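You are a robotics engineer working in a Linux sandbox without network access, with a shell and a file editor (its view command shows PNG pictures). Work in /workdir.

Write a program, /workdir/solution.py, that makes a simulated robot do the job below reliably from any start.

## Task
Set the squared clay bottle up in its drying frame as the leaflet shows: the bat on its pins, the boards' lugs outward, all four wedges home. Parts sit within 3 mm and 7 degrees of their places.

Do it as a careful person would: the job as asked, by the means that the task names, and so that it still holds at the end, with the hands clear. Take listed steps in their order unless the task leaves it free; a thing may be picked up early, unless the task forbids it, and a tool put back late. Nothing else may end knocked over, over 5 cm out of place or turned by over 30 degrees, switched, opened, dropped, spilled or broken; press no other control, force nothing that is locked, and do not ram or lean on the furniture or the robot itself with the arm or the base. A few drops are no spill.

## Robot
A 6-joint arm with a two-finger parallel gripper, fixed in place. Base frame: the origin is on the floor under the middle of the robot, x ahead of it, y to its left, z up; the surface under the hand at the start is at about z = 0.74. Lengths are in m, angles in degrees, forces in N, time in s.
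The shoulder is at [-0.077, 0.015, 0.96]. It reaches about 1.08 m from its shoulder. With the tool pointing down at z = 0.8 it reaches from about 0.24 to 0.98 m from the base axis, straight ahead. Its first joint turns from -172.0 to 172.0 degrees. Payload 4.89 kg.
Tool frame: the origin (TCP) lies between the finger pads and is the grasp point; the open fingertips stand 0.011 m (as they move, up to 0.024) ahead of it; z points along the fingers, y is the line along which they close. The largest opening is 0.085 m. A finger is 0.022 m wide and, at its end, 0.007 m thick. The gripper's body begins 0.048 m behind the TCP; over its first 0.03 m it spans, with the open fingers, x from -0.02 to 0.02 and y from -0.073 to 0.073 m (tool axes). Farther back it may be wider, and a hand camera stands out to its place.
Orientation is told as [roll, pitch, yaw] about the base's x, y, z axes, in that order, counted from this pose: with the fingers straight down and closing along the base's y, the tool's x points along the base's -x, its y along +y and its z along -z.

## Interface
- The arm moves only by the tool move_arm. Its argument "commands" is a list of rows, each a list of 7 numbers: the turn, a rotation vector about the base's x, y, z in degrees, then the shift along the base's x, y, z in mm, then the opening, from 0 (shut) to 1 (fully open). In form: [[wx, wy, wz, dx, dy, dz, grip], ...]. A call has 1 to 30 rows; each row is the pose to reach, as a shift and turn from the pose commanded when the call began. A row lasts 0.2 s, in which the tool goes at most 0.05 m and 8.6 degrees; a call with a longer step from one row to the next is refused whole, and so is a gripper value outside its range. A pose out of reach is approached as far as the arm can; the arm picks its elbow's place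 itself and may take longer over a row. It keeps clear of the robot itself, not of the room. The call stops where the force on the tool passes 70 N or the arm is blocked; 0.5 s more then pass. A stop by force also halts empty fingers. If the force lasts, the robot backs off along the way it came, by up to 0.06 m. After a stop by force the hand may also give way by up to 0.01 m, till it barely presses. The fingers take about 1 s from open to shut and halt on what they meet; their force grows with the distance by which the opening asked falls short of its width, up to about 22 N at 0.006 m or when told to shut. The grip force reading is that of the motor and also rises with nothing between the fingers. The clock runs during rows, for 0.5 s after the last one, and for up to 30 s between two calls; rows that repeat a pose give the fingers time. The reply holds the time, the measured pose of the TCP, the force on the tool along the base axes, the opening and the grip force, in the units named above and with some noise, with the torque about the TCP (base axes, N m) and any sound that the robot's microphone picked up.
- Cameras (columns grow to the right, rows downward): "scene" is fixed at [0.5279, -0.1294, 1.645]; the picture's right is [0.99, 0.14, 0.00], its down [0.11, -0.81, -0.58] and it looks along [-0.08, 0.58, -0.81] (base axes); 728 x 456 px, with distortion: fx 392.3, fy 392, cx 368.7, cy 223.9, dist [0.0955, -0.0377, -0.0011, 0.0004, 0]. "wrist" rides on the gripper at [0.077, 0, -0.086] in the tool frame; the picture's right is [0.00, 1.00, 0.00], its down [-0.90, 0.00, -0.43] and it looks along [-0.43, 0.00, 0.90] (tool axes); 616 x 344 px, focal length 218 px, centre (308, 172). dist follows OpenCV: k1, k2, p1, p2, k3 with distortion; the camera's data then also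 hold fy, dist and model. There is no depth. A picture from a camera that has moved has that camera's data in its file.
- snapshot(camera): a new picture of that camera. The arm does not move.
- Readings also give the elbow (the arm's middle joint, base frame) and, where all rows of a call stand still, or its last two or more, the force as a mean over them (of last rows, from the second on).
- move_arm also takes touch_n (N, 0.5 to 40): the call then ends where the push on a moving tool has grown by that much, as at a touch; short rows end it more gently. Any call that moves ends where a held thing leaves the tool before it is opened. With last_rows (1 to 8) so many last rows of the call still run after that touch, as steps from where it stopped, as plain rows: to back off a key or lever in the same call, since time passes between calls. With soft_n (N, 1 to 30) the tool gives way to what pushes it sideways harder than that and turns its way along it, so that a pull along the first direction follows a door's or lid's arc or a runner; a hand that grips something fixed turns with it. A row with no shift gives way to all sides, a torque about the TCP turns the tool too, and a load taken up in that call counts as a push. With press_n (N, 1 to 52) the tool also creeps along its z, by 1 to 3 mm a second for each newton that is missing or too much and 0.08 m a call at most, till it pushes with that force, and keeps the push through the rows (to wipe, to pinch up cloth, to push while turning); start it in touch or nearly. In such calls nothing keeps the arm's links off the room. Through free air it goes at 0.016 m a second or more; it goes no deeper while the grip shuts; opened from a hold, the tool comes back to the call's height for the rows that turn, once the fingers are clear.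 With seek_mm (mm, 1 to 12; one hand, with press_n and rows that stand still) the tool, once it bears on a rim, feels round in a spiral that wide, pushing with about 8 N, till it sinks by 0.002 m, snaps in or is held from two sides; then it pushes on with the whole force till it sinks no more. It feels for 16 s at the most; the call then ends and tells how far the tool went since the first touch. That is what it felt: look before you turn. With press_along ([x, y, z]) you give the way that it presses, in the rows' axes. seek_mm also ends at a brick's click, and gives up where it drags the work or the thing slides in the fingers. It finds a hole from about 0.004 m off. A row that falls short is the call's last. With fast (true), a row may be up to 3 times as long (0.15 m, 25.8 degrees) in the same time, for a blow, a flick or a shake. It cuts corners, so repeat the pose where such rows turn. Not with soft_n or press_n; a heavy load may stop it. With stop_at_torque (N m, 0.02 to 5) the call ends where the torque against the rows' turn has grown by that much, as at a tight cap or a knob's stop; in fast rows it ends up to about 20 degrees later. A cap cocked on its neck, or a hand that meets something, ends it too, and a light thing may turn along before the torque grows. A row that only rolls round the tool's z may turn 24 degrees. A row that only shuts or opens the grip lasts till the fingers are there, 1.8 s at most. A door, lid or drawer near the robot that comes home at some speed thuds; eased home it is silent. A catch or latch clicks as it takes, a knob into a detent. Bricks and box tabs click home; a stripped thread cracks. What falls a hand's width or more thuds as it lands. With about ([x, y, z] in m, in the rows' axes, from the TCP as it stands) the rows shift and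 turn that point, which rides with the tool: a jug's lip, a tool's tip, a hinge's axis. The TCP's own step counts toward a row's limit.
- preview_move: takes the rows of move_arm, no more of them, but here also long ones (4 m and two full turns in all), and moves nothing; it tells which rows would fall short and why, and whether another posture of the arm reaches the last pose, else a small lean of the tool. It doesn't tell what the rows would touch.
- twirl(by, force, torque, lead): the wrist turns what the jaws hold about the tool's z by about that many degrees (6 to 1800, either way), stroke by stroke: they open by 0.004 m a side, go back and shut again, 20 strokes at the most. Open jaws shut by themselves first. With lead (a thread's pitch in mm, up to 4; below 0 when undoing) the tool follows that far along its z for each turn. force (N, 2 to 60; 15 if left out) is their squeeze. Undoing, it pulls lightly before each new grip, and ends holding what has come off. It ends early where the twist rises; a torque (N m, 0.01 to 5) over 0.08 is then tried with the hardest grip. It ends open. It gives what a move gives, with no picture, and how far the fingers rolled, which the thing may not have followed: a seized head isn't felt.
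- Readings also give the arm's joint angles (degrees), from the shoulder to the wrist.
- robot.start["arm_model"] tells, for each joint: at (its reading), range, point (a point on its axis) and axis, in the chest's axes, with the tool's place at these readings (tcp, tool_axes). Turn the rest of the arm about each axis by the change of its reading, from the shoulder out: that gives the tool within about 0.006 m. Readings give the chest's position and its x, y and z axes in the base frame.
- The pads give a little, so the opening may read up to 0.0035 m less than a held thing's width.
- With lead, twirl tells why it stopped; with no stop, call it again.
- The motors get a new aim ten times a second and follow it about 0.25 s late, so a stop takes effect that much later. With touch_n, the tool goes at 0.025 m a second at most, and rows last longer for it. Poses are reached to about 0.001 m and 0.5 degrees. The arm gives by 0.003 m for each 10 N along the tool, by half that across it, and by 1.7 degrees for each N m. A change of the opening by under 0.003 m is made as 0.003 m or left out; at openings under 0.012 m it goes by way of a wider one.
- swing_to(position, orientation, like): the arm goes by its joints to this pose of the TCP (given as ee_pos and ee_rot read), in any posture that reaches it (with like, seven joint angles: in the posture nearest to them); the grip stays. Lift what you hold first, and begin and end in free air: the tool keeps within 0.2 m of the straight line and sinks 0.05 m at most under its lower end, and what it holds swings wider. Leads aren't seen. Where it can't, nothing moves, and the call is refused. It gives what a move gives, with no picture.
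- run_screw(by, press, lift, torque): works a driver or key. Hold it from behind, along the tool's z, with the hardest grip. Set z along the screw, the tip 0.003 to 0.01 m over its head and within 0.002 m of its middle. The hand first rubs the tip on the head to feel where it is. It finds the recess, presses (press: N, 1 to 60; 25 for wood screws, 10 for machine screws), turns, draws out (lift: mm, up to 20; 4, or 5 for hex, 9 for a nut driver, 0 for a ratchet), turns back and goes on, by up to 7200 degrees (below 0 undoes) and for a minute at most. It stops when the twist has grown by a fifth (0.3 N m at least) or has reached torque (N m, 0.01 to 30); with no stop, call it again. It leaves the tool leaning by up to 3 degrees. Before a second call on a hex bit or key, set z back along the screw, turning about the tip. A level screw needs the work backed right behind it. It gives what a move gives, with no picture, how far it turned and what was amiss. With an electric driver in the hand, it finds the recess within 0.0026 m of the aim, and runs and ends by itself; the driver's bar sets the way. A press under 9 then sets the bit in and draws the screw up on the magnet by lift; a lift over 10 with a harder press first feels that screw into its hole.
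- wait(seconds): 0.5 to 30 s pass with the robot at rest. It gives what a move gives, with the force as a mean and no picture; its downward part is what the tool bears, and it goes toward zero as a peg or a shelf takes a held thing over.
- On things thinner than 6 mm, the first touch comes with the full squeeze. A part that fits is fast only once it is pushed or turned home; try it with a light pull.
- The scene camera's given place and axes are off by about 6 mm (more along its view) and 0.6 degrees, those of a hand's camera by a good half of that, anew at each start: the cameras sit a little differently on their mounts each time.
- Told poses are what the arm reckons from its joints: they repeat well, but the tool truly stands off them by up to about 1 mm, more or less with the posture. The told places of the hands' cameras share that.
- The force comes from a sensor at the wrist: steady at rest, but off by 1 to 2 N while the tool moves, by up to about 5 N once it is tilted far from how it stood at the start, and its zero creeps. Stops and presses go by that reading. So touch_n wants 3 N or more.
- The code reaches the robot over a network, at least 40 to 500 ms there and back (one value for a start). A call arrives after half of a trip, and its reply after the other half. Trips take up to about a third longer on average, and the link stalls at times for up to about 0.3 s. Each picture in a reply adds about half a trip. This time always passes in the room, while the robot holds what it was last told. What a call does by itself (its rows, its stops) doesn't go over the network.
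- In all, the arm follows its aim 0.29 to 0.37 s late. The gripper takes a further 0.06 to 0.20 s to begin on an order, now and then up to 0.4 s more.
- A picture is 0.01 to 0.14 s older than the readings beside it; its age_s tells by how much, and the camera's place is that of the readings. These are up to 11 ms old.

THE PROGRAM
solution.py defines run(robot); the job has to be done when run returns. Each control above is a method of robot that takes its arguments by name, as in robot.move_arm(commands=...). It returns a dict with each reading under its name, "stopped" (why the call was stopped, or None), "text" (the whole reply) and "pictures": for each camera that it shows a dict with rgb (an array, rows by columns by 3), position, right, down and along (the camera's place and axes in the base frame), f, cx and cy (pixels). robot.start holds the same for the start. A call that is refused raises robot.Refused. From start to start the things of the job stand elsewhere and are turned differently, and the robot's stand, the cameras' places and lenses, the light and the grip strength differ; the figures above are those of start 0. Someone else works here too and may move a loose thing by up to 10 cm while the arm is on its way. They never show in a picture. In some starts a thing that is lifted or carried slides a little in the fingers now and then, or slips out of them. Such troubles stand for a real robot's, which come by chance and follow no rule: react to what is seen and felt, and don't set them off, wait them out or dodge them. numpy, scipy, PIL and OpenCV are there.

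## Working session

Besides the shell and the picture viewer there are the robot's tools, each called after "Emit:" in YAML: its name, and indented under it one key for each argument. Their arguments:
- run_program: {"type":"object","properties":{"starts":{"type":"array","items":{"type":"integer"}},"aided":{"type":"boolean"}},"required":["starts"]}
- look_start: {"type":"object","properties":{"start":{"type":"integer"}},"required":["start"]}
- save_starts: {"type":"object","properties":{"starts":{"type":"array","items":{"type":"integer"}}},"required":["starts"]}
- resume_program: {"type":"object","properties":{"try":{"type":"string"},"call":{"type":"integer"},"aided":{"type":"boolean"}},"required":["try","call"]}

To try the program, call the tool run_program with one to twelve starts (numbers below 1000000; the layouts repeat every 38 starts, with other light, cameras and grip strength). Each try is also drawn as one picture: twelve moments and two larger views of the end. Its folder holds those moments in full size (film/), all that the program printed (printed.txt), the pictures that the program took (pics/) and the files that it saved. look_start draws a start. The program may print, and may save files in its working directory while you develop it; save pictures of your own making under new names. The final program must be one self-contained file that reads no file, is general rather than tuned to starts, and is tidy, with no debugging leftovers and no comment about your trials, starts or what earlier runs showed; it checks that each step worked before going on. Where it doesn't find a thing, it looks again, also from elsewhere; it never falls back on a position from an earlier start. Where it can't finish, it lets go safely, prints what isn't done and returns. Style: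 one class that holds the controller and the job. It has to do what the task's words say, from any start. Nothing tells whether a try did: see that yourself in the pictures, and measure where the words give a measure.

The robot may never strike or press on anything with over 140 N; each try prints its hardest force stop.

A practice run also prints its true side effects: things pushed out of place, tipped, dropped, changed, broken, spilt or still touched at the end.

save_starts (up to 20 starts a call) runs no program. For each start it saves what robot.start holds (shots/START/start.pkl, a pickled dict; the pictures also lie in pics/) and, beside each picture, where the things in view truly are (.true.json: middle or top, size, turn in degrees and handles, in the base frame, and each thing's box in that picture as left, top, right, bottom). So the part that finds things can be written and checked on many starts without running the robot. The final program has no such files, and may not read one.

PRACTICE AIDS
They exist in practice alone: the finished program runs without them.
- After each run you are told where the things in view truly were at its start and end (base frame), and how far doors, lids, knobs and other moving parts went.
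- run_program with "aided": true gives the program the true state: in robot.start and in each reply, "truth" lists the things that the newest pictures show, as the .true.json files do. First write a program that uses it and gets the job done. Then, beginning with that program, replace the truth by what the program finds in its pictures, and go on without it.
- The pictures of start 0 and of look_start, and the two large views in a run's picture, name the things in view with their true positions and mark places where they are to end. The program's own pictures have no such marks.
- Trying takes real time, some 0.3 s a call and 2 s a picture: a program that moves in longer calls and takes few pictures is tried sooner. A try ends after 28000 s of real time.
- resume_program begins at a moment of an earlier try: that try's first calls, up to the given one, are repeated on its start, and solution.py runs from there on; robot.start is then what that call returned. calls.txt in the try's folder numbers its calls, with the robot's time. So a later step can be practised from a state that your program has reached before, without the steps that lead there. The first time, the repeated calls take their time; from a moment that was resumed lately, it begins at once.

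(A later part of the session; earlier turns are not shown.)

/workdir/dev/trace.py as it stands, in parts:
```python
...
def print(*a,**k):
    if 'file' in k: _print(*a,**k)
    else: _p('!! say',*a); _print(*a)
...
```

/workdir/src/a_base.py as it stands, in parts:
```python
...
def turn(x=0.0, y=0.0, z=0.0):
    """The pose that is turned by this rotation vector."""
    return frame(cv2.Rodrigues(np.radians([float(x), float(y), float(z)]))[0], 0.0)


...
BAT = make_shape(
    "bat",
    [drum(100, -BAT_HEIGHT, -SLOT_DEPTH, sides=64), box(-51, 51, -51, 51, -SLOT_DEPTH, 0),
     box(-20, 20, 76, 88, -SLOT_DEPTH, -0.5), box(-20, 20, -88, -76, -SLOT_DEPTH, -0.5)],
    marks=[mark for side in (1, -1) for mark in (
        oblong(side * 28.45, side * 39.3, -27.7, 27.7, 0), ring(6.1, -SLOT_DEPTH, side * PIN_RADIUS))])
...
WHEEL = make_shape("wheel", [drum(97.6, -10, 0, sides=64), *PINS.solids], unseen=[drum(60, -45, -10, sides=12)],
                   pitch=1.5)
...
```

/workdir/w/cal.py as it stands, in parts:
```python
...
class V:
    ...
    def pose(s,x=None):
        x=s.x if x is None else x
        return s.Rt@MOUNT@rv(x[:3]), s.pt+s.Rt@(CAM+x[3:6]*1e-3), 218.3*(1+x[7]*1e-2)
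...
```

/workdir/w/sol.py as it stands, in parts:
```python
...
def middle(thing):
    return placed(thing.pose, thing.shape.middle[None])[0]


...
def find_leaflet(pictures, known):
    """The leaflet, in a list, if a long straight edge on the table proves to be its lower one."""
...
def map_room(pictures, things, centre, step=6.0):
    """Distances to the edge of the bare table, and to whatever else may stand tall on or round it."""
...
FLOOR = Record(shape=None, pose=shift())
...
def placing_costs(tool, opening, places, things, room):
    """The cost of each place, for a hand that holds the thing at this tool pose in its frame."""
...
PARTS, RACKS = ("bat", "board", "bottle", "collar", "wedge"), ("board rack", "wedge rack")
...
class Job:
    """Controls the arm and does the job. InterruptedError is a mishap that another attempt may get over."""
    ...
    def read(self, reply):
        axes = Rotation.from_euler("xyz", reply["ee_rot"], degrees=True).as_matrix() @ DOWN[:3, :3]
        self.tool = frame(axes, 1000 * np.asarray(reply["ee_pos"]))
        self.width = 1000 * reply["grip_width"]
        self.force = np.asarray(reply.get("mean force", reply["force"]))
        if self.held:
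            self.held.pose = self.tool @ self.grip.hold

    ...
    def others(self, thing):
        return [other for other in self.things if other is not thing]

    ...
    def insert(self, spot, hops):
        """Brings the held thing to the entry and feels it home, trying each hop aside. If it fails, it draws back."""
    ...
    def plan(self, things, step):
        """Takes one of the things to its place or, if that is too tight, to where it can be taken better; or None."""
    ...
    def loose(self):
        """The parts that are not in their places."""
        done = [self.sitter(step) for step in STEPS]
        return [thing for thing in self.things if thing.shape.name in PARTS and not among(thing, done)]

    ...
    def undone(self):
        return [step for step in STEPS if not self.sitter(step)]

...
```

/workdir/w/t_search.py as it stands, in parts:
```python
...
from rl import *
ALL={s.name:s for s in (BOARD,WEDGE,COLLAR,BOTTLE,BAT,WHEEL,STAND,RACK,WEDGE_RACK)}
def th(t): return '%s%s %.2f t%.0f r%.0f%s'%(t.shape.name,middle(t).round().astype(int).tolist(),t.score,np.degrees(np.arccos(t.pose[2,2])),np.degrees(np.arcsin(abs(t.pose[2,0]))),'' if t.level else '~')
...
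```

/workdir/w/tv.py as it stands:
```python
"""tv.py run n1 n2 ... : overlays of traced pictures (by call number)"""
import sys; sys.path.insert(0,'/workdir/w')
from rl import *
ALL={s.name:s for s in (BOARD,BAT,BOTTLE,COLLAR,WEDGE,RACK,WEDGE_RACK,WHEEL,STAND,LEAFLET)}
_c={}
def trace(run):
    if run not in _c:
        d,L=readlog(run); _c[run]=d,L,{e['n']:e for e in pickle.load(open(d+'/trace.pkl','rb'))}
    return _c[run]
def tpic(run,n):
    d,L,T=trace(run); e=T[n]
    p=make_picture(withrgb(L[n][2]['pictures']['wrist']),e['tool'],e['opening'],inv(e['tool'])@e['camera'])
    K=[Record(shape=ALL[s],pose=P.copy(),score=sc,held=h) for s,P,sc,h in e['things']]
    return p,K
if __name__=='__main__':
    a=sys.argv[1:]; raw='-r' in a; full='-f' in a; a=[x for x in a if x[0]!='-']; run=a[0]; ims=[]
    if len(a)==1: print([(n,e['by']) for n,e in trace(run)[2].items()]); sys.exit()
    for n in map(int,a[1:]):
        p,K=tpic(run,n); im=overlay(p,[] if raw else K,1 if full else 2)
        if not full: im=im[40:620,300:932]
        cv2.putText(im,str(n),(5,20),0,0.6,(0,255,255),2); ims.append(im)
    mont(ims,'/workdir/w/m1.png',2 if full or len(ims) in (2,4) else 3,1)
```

View /workdir/w/m1.png

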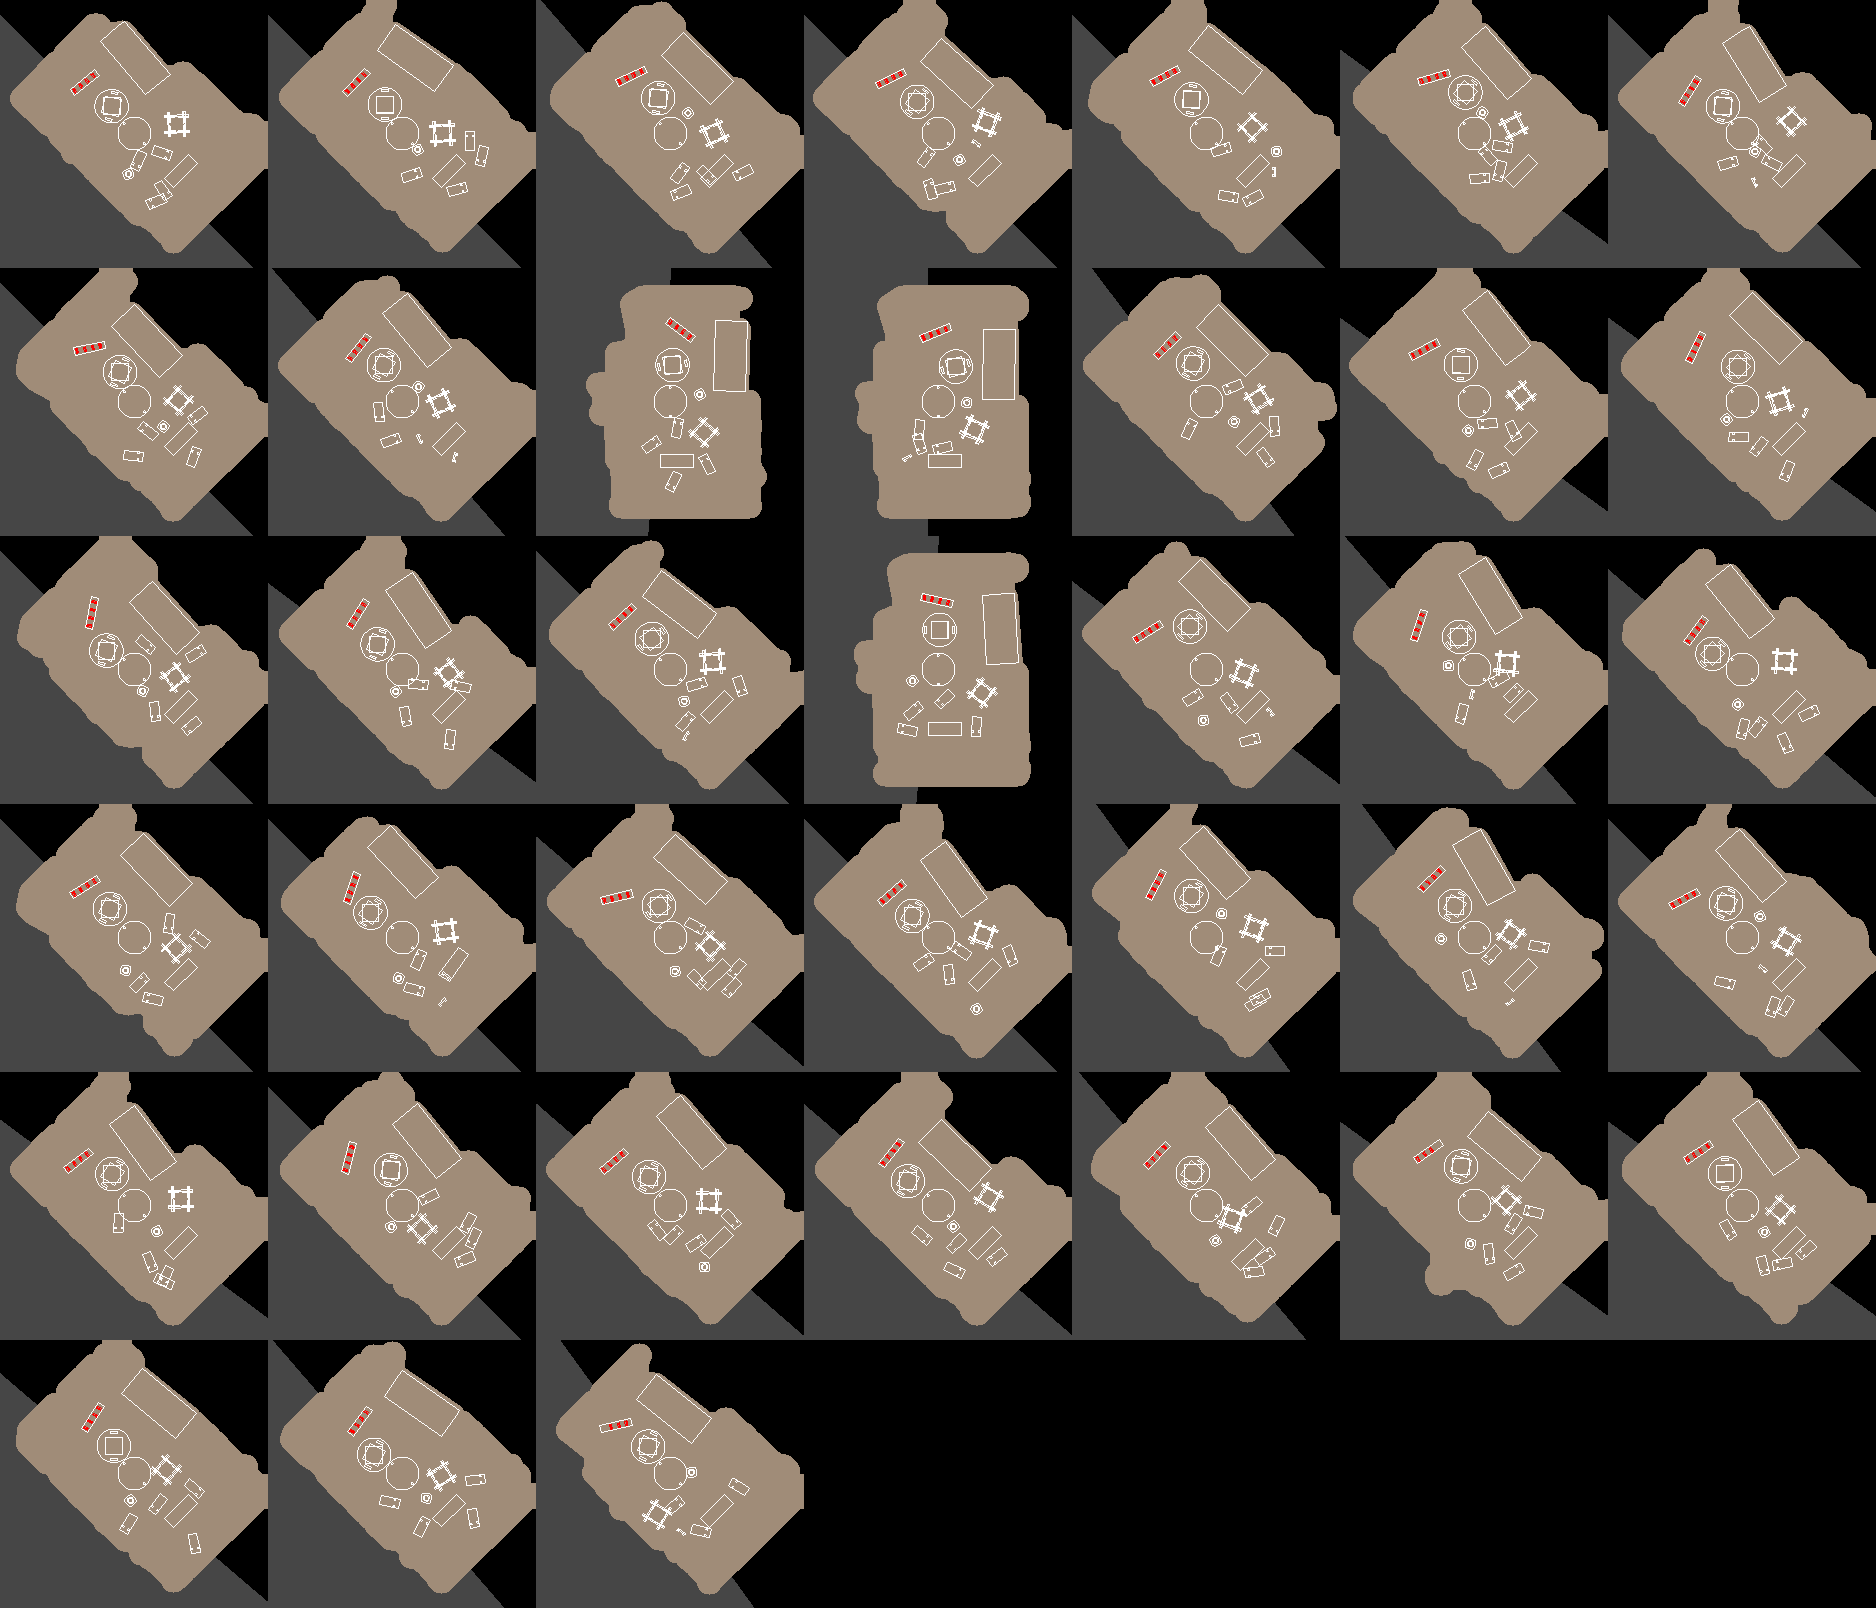

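```bash
cd /workdir; sed -i 's/WHEEL,STAND,RACK,WEDGE_RACK)}/WHEEL,STAND,RACK,WEDGE_RACK,LEAFLET)}/' w/t_search.py; cat > w/t_dry.py <<'E'
"""kinematic dry run of the planner on logged layouts, with and without the leaflet"""
import sys,re; sys.path.insert(0,'/workdir/w')
from tv import *
import tv
def dry(K,room):
    J=Job.__new__(Job); J.held=None; J.tries=1; J.room=room; J.things=[Record(shape=k.shape,pose=k.pose.copy(),score=.6,level=True,lead=50) for k in K]; out=[]
    for _ in range(24):
        if not J.undone(): break
        st=J.undone()[0]; free=[t for t in J.loose() if t.shape is st.shape]
        p=J.plan(free,st)
        if p is None: out.append('NONE:'+st.name); break
        c=placing_costs(p.grasp.tool,p.grasp.opening,p.places,J.others(p.thing),room); spot=p.places[int(np.argmin(c))]
        p.thing.pose=spot.anchor.pose@spot.pose
        if st.shape is BAT and p.thing.pose[:2,1]@p.thing.pose[:2,3]<0: p.thing.pose=p.thing.pose@turn(z=180)
        out.append('%s%.0f'%('T' if spot.anchor is FLOOR else 'r' if spot.anchor.shape.name in RACKS else '',p.cost))
    return ' '.join(out)
for d in sys.argv[1:]:
    d=os.path.abspath(d); tv._c.clear(); _,L,T=trace(d); txt=open(d+'/trace.txt').read().split('\n')
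    n1=int(re.match(r'\[(\d+)',txt[0])[1]); ns=[n for n in T if 3<n<=n1]; P=[tpic(d,n)[0] for n in ns]; K=tpic(d,ns[-1])[1]
    C=find_leaflet(P,K); w=middle([k for k in K if k.shape is WHEEL][0]); room=map_room(P,K+C,w)
    pickle.dump(dict(leaf=None,room=room,tool=P[-1].tool,things=[(k.shape.name,k.pose,.6,True) for k in K+C]),open('/workdir/w/lay_%s.pkl'%d.split('start')[1],'wb'))
    a,b=dry(K,map_room(P,K,w)),dry(K+C,room)
    print(os.path.basename(d),b,'' if a==b else '   WAS '+a,flush=True)
E
R=$(for s in $(seq 0 37); do ls -d runs/0[12]*_start$s | while read d; do [ -f $d/trace.pkl ] && echo $d; done | tail -1; done); export OMP_NUM_THREADS=1 OPENBLAS_NUM_THREADS=1; (echo "$R" | head -19 | xargs timeout 560 python w/t_dry.py > /tmp/d1.txt 2>&1 &) ; echo "$R" | tail -19 | xargs timeout 560 python w/t_dry.py > /tmp/d2.txt 2>&1; sleep 5; cat /tmp/d1.txt /tmp/d2.txt
```

```text
023_start0 1 r5 2 r5 4 1 r5 4 r5 4 2 5 7 5 5 
020_start1 1 r5 2 r5 4 1 r5 4 r8 4 2 5 5 6 5 
019_start2 1 r5 1 r6 4 1 r6 4 r6 4 2 5 5 6 5 
020_start3 1 2 r5 4 1 r5 4 T13 r5 4 2 6 5 5 5 
019_start4 1 2 r5 4 1 r5 4 r8 4 2 5 5 6 5 
020_start5 1 r5 3 r7 4 1 r8 4 T13 r5 4 2 5 7 5 5 
019_start6 1 2 r6 4 1 r5 4 T13 r5 4 2 5 5 7 5 
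024_start7 1 r5 2 r6 4 1 r6 4 r6 4 2 5 5 6 5 
020_start8 1 2 4 1 r5 4 r5 4 2 5 6 5 5 
019_start9 1 r5 1 r5 4 1 r6 4 T10 r5 4 2 5 5 5 5 
020_start10 1 3 r6 4 1 r6 4 T18 r5 4 2 6 6 6 6 
019_start11 1 r6 1 T9 r5 4 1 T11 r5 4 NONE:board 4 
020_start12 1 r5 3 r7 4 1 r8 4 T11 r5 4 2 7 5 6 6 
023_start13 1 3 r5 4 1 r5 4 r5 4 2 5 5 8 6 
018_start14 1 r5 2 r5 4 1 r10 4 T15 r5 4 2 5 5 5 6    WAS 1 r5 2 r5 4 1 r10 4 T13 r5 4 2 6 5 5 5
023_start15 1 r5 3 r5 4 1 r8 4 r8 4 2 7 5 6 r7 4 
021_start16 1 2 r6 4 1 r5 4 r8 4 2 5 5 6 5 
021_start17 1 r5 1 r5 4 2 r5 4 r6 4 2 5 5 5 5 
021_start19 1 1 r5 4 1 r8 4 r9 4 2 6 6 6 6 
021_start20 1 r5 3 r5 4 1 r6 4 r6 4 2 5 8 5 5 
021_start21 1 r5 2 r5 4 1 r5 4 r6 4 2 6 5 5 5 
023_start22 1 2 4 1 r5 4 T10 r5 4 2 5 5 6 5 
024_start23 1 4 r5 4 1 r5 4 r8 4 2 7 5 5 5 
018_start24 1 r5 3 r6 4 1 T10 r5 4 NONE:board 4 
024_start25 1 r6 1 r6 4 1 r5 4 T14 r5 4 2 5 5 5 5 
026_start26 1 1 r5 4 1 r7 4 T11 r5 4 2 5 5 5 5 
024_start27 1 3 r5 4 T11 1 r6 4 r5 4 2 5 5 5 7 
026_start28 1 r6 3 r5 4 1 r5 4 r8 4 2 5 7 5 6 
025_start29 1 r5 2 r6 4 1 r6 4 T11 r5 4 2 5 5 6 5 
018_start30 1 r10 3 T10 r5 4 1 r10 4 T10 r5 4 2 5 5 7 5 
025_start31 1 r5 3 r5 4 1 r5 4 r6 4 2 5 7 5 5    WAS 1 r5 3 r5 4 1 r5 4 r6 4 2 7 5 5 5
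026_start32 1 r5 1 r5 4 1 r7 4 r10 4 2 5 6 5 6 
025_start33 1 r5 3 r5 4 1 r6 4 r6 4 2 5 5 7 NONE:wedge 4 
025_start34 1 r5 3 r6 4 1 r5 4 r6 4 2 5 5 5 7 
026_start35 1 r5 3 r5 4 1 r6 4 r8 4 2 5 5 7 5 
026_start36 1 r5 1 r6 4 1 r6 4 T11 r5 4 2 5 5 6 5 
026_start37 1 1 r5 4 1 r7 4 r7 4 2 5 5 5 NONE:wedge 4 
```

```bash
cd /workdir; pgrep -af "w/t_" ; tail -2 /tmp/d1.txt; diff -r w/src_031 src | head -70; for r in 025_start33 026_start37; do echo == $r; head -1 runs/$r/trace.txt | cut -c1-900; grep -A12 "wedge 4" runs/$r/trace.txt | head -16 | cut -c1-170; done
```

```text
021_start17 1 r5 1 r5 4 2 r5 4 r6 4 2 5 5 5 5 
023_start18 1 3 r5 4 1 r5 4 r7 4 2 8 6 6 6 
diff -r w/src_031/a_base.py src/a_base.py
281a282,283
> # The leaflet leans back from its lower edge, whose middle is its origin.
> LEAFLET = make_shape("leaflet", [np.concatenate([section(210, 0, 191.5, 0), section(210, 149, 151, 265)])], pitch=4.0)
diff -r w/src_031/d_find.py src/d_find.py
363a364,378
> def find_leaflet(pictures, known):
>     """The leaflet, in a list, if a long straight edge on the table proves to be its lower one."""
>     trials = []
>     for picture in pictures:
>         eye, rays = picture.camera[:3, 3], stray_edges(picture, known)
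>         for ends in eye + rays * (TABLE - eye[2]) / rays[..., 2:]:
>             if 150 < norm(ends[1] - ends[0]) < 440:
>                 left, right = ends if np.cross(*ends)[2] < 0 else ends[::-1]
>                 trials += [Record(shape=LEAFLET, pose=shift(*end) @ turn(z=bearing(right - left)) @ shift(x))
>                            for end, x in ((left, 210), (right, -210))]
>     trials = sorted(trials, key=lambda trial: -evidence(trial, pictures, known))[:1]
>     fits = [best_fit(LEAFLET, [trial.pose], pictures, known, BEDDED) for trial in trials]
>     return [leaflet for leaflet in fits if evidence(leaflet, pictures, known) > 280]
> 
> 
365c380
<     """Distances to the edge of the bare table, and to whatever else may stand tall: leaflet, pots, walls."""
---
>     """Distances to the edge of the bare table, and to whatever else may stand tall on or round it."""
diff -r w/src_031/e_plan.py src/e_plan.py
278c278,280
<     points = placed(thing.pose, thing.shape.points[:600]) - middle(thing)
---
>     points = placed(thing.pose, thing.shape.points[:600])
>     bulk = points[points[:, 2] > lowest(thing) + 7].mean(0)
>     points -= bulk
281,283c283,285
<         lanes = [(aside, points[np.abs(points @ left - aside) < 10]) for aside in (0, 8, -8, 17, -17)]
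<         spots = [middle(thing) * [1, 1, 0] + aside * left + ((lane @ ahead).min() - 16) * ahead
<                  for aside, lane in lanes if len(lane) > 12]
---
>         lanes = [(aside, points[np.abs(points @ left - aside) < 10]) for aside in (0, 7, -7, 14, -14)]
>         spots = [bulk * [1, 1, 0] + aside * left + ((lane @ ahead).min() - 16) * ahead
>                  for aside, lane in lanes if (lane[:, 2] + bulk[2] > lowest(thing) + 7).sum() > 12]
diff -r w/src_031/f_job.py src/f_job.py
244a245
>                 self.things += find_leaflet(pictures, self.things)
== 025_start33
[27 t56] found wheel[374, 516, 768] 0.53 L0 t0, bat[295, 752, 783] 0.63 L0 t0, bottle[351, 287, 815] 0.56 L0 t0, collar[565, 548, 748] 0.54 L0 t0, board rack[654, 294, 753] 0.68 L0 t0, board[464, 226, 746] 0.66 L84 t84, board[610, 406, 746] 0.67 L291 t84, board[729, 480, 746] 0.64 L222 t84, board[613, 119, 746] 0.65 L105 t84, wedge[37, 796, 776] 0.43 L11 t0, wedge[76, 824, 776] 0.36 L0 t0, wedge[116, 850, 776] 0.36 L14 t0, stand[295, 752, 755] 0.00 L0 t0, wedge rack[101, 840, 761] 0.45 L0 t0 | missing [('wedge', 1)]
[473 t1049] ===== wedge 4
[479 t1063] refit True wedge[155, 877, 776] 0.58 L19 t0 moved (0.3 -0.1 -0.0 | 0.0 -0.0 1.4)
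[479 t1063] take wedge cost 5.3 to collar grasp (0.0 13.0 27.5 | 127.3 127.3 0.0) out 1
[482 t1070]   there 0.63 n99 of 0.58 
[484 t1076]   there 0.52 n99 of 0.58 
[494 t1092]   hold same 0.46 slid 0.50 (-0.0 -0.3 -0.7 | -0.1 -0.1 -0.5) chg (0.2 0.1 -0.1 | 0.0 -0.4 0.1) w28.1 
[496 t1096]   kept 0.58 of 62 
[499 t1106]   feel () left 5.7 
[499 t1106]   insert collar 1 True short 1.7 
[505 t1117] confirm bat 0.3d/0.5 s0.59  
[505 t1117] confirm collar 0.2d/0.6 s0.56  
[505 t1117] confirm wedge 4 0.1d/0.6 s0.45  
[514 t1139] confirm bat 0.2d/0.5 s0.57  
[514 t1139] confirm board 1 0.2d/0.8 s0.53  
[514 t1139] confirm board 2 0.5d/0.5 s0.48  
[514 t1139] confirm bottle 0.0d/0.8 s0.40  
== 026_start37
[28 t56] found wheel[516, 374, 769] 0.56 L0 t0, bat[384, 537, 783] 0.70 Linf t0, bottle[644, 382, 815] 0.52 Linf t0, collar[439, 129, 748] 0.57 Linf t0, board rack[795, 152, 753] 0.78 Linf t0, board[926, 295, 746] 0.73 L118 t84, board[543, 184, 754] 0.75 L16 t98~, board[702, 28, 746] 0.72 L281 t84, board[582, 24, 798] 0.60 L27 t0, wedge[160, 655, 776] 0.51 L12 t0, wedge[206, 666, 776] 0.48 L3 t0, wedge[253, 676, 776] 0.44 L7 t0, stand[384, 537, 755] 0.00 L0 t0, wedge rack[189, 662, 761] 0.46 L0 t0 | missing [('wedge', 1)]
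[513 t1094] ===== wedge 4
[519 t1107] refit True wedge[113, 645, 776] 0.72 L21 t0 moved (-0.3 -0.0 -0.1 | -0.0 -0.0 -0.9)
[519 t1107] take wedge cost 5.5 to collar grasp (0.0 13.0 27.5 | 127.3 127.3 0.0) out 1
[523 t1116]   there 0.69 n99 of 0.72 
[525 t1121]   there 0.80 n99 of 0.72 
[529 t1128]   weight 0.46 
[537 t1141]   hold same 0.64 slid 0.69 (0.0 -0.1 -0.1 | 0.6 0.1 0.1) chg (0.0 -0.1 0.2 | 0.0 -0.3 -0.2) w28.0 
[539 t1144]   kept 0.64 of 71 
[542 t1154]   insert collar 1 True short 0.7 
[549 t1168] confirm bat 0.0d/0.9 s0.63  
[549 t1168] confirm collar 0.2d/0.8 s0.64  
[549 t1168] confirm wedge 4 0.0d/0.5 s0.59  
[558 t1190] confirm bat 0.2d/0.9 s0.66  
[558 t1190] confirm board 1 0.1d/0.4 s0.74  
[558 t1190] confirm board 2 0.0d/0.3 s0.72  
[558 t1190] confirm bottle 0.0d/0.4 s0.49  
```

```bash
cd /workdir; python w/tv.py -f 031_start2007 | tr -d "'" | cut -c1-2500; grep -n "" runs/031_start2007/trace.txt | tail -25 | cut -c1-220
```

```text
[(3, add_missing), (5, add_missing), (7, add_missing), (9, add_missing), (11, add_missing), (13, add_missing), (15, add_missing), (17, add_missing), (19, add_missing), (21, add_missing), (23, add_missing), (25, add_missing), (27, add_missing), (29, refit), (32, refit), (35, has_moved), (37, has_moved), (43, check_anchor), (45, check_anchor), (47, check_anchor), (49, edges_kept), (55, notice_moves), (57, notice_moves), (60, refit), (62, refit), (66, has_moved), (68, has_moved), (76, check_anchor), (78, check_anchor), (80, check_anchor), (82, edges_kept), (88, refit), (91, refit), (94, has_moved), (96, has_moved), (103, check_anchor), (105, check_anchor), (107, check_anchor), (109, edges_kept), (115, notice_moves), (117, notice_moves), (120, refit), (122, refit), (126, has_moved), (128, has_moved), (136, check_anchor), (138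, check_anchor), (140, check_anchor), (142, edges_kept), (148, refit), (151, refit), (155, has_moved), (157, has_moved), (162, add_missing), (164, add_missing), (166, add_missing), (169, refit), (172, refit), (176, has_moved), (178, has_moved), (185, add_missing), (187, add_missing), (189, add_missing), (192, refit), (195, refit), (198, refit), (201, refit), (205, has_moved), (207, has_moved), (218, add_missing), (220, add_missing), (222, add_missing), (225, refit), (228, refit), (231, refit), (234, refit), (237, has_moved), (239, has_moved), (247, check_anchor), (249, check_anchor), (251, check_anchor), (253, edges_kept), (260, refit), (263, refit), (267, has_moved), (269, has_moved), (277, check_anchor), (279, check_anchor), (281, check_anchor), (283, edges_kept), (289, notice_moves), (291, notice_moves), (294, refit), (297, refit), (300, has_moved), (302, has_moved), (311, add_missing), (313, add_missing), (315, add_missing), (318, add_missing), (320, add_missing), (322, add_missing), (324, add_missing), (327, refit), (330, refit), (333, add_missing), (335, add_missing), (337, add_missing), (339, add_missing), (341, add_missing), (343, add_missing), (345, add_missing), (347, add_missing), (349, add_missing), (352, add_missing), (354, add_missing), (356, add_missing), (359, refit), (362, refit), (365, add_missing), (367, add_missing), (369, add_missing), (371, add_missing), (373, add_missing), (375, add_missing), (377, add_missing), (379, add_missing), (381, add_missing), (384, add_missing), (386, add_missing), (388, add_missing)]
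82:[263 t595] take board cost 3.6 to bat grasp (0.0 8.0 113.9 | 127.3 127.3 0.0) out 1
83:[267 t605]   there 0.45 n173 of 0.58 
84:[269 t610]   there 0.55 n170 of 0.58 
85:[273 t618]   weight 1.05 
86:[281 t631]   hold same 0.24 slid 0.63 (0.4 0.8 -3.7 | 0.3 -0.4 -2.5) chg (-0.1 1.0 -3.7 | 0.4 0.0 -0.1) w54.0 !! SLID
87:[283 t634]   kept 0.85 of 147 
88:[285 t641]   insert bat 1 True short 1.0 
89:[291 t651] confirm bat 0.1d/0.5 s0.66  
90:[291 t651] confirm board 2 0.2d/0.6 s0.56  
91:[291 t651] ===== bottle
92:[297 t664] refit True bottle[535, 392, 815] 0.44 Linf t0 moved (0.2 0.1 -0.0 | -0.0 0.0 0.5)
93:[297 t664] take bottle cost 0.9 to bat grasp (0.0 0.0 147.1 | 46.6 173.9 0.0) out 1
94:[300 t671]   there 0.47 n211 of 0.44 
95:[302 t676]   there 0.54 n234 of 0.44 
96:[308 t690] !! lose bottle[461, 462, 925] 0.44 Linf t0
97:[308 t690] !! say Trying again: (test) let the bottle fall.
98:[308 t690] !! search [461. 462. 770.]
99:[315 t704] found  | missing [('bottle', 1)]
100:[324 t739] found bottle[204, 821, 827] 0.33 Linf t34~ | missing []
101:[330 t763] refit False bottle[204, 821, 827] 0.33 Linf t34~ moved (0.0 0.0 0.0 | -0.0 0.0 -0.0)
102:[356 t817] found bottle[343, 815, 905] 0.37 Linf t21~ | missing []
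103:[362 t855] refit False bottle[343, 815, 905] 0.37 Linf t21~ moved (0.0 0.0 0.0 | -0.0 0.0 0.0)
104:[388 t908] found  | missing [('bottle', 1)]
105:[388 t908] !! say Giving up: I can't find every bottle. Not done: bottle, board 3, board 4, collar, wedge 1, wedge 2, wedge 3, wedge 4.
106:[389 t936] end; real 975 s, cpu 148 s, pictures 131, MB 312
```

```bash
cd /workdir; python w/tv.py -f 031_start2007 311 313 315 320; python - <<'E'
import sys; sys.path.insert(0,'/workdir/w')
from tv import *
d,L,T=trace('031_start2007')
print([t for t in L[315][2]['truth'] if 'bottle' in t['name']])
E
```

```text
[{'name': 'squared clay bottle', 'centre': [0.521, 0.381, 0.792], 'size': [0.056, 0.056, 0.15], 'yaw': -73.0, 'tilt': 121, 'foot_top_z': [0.724, 0.86]}]
```

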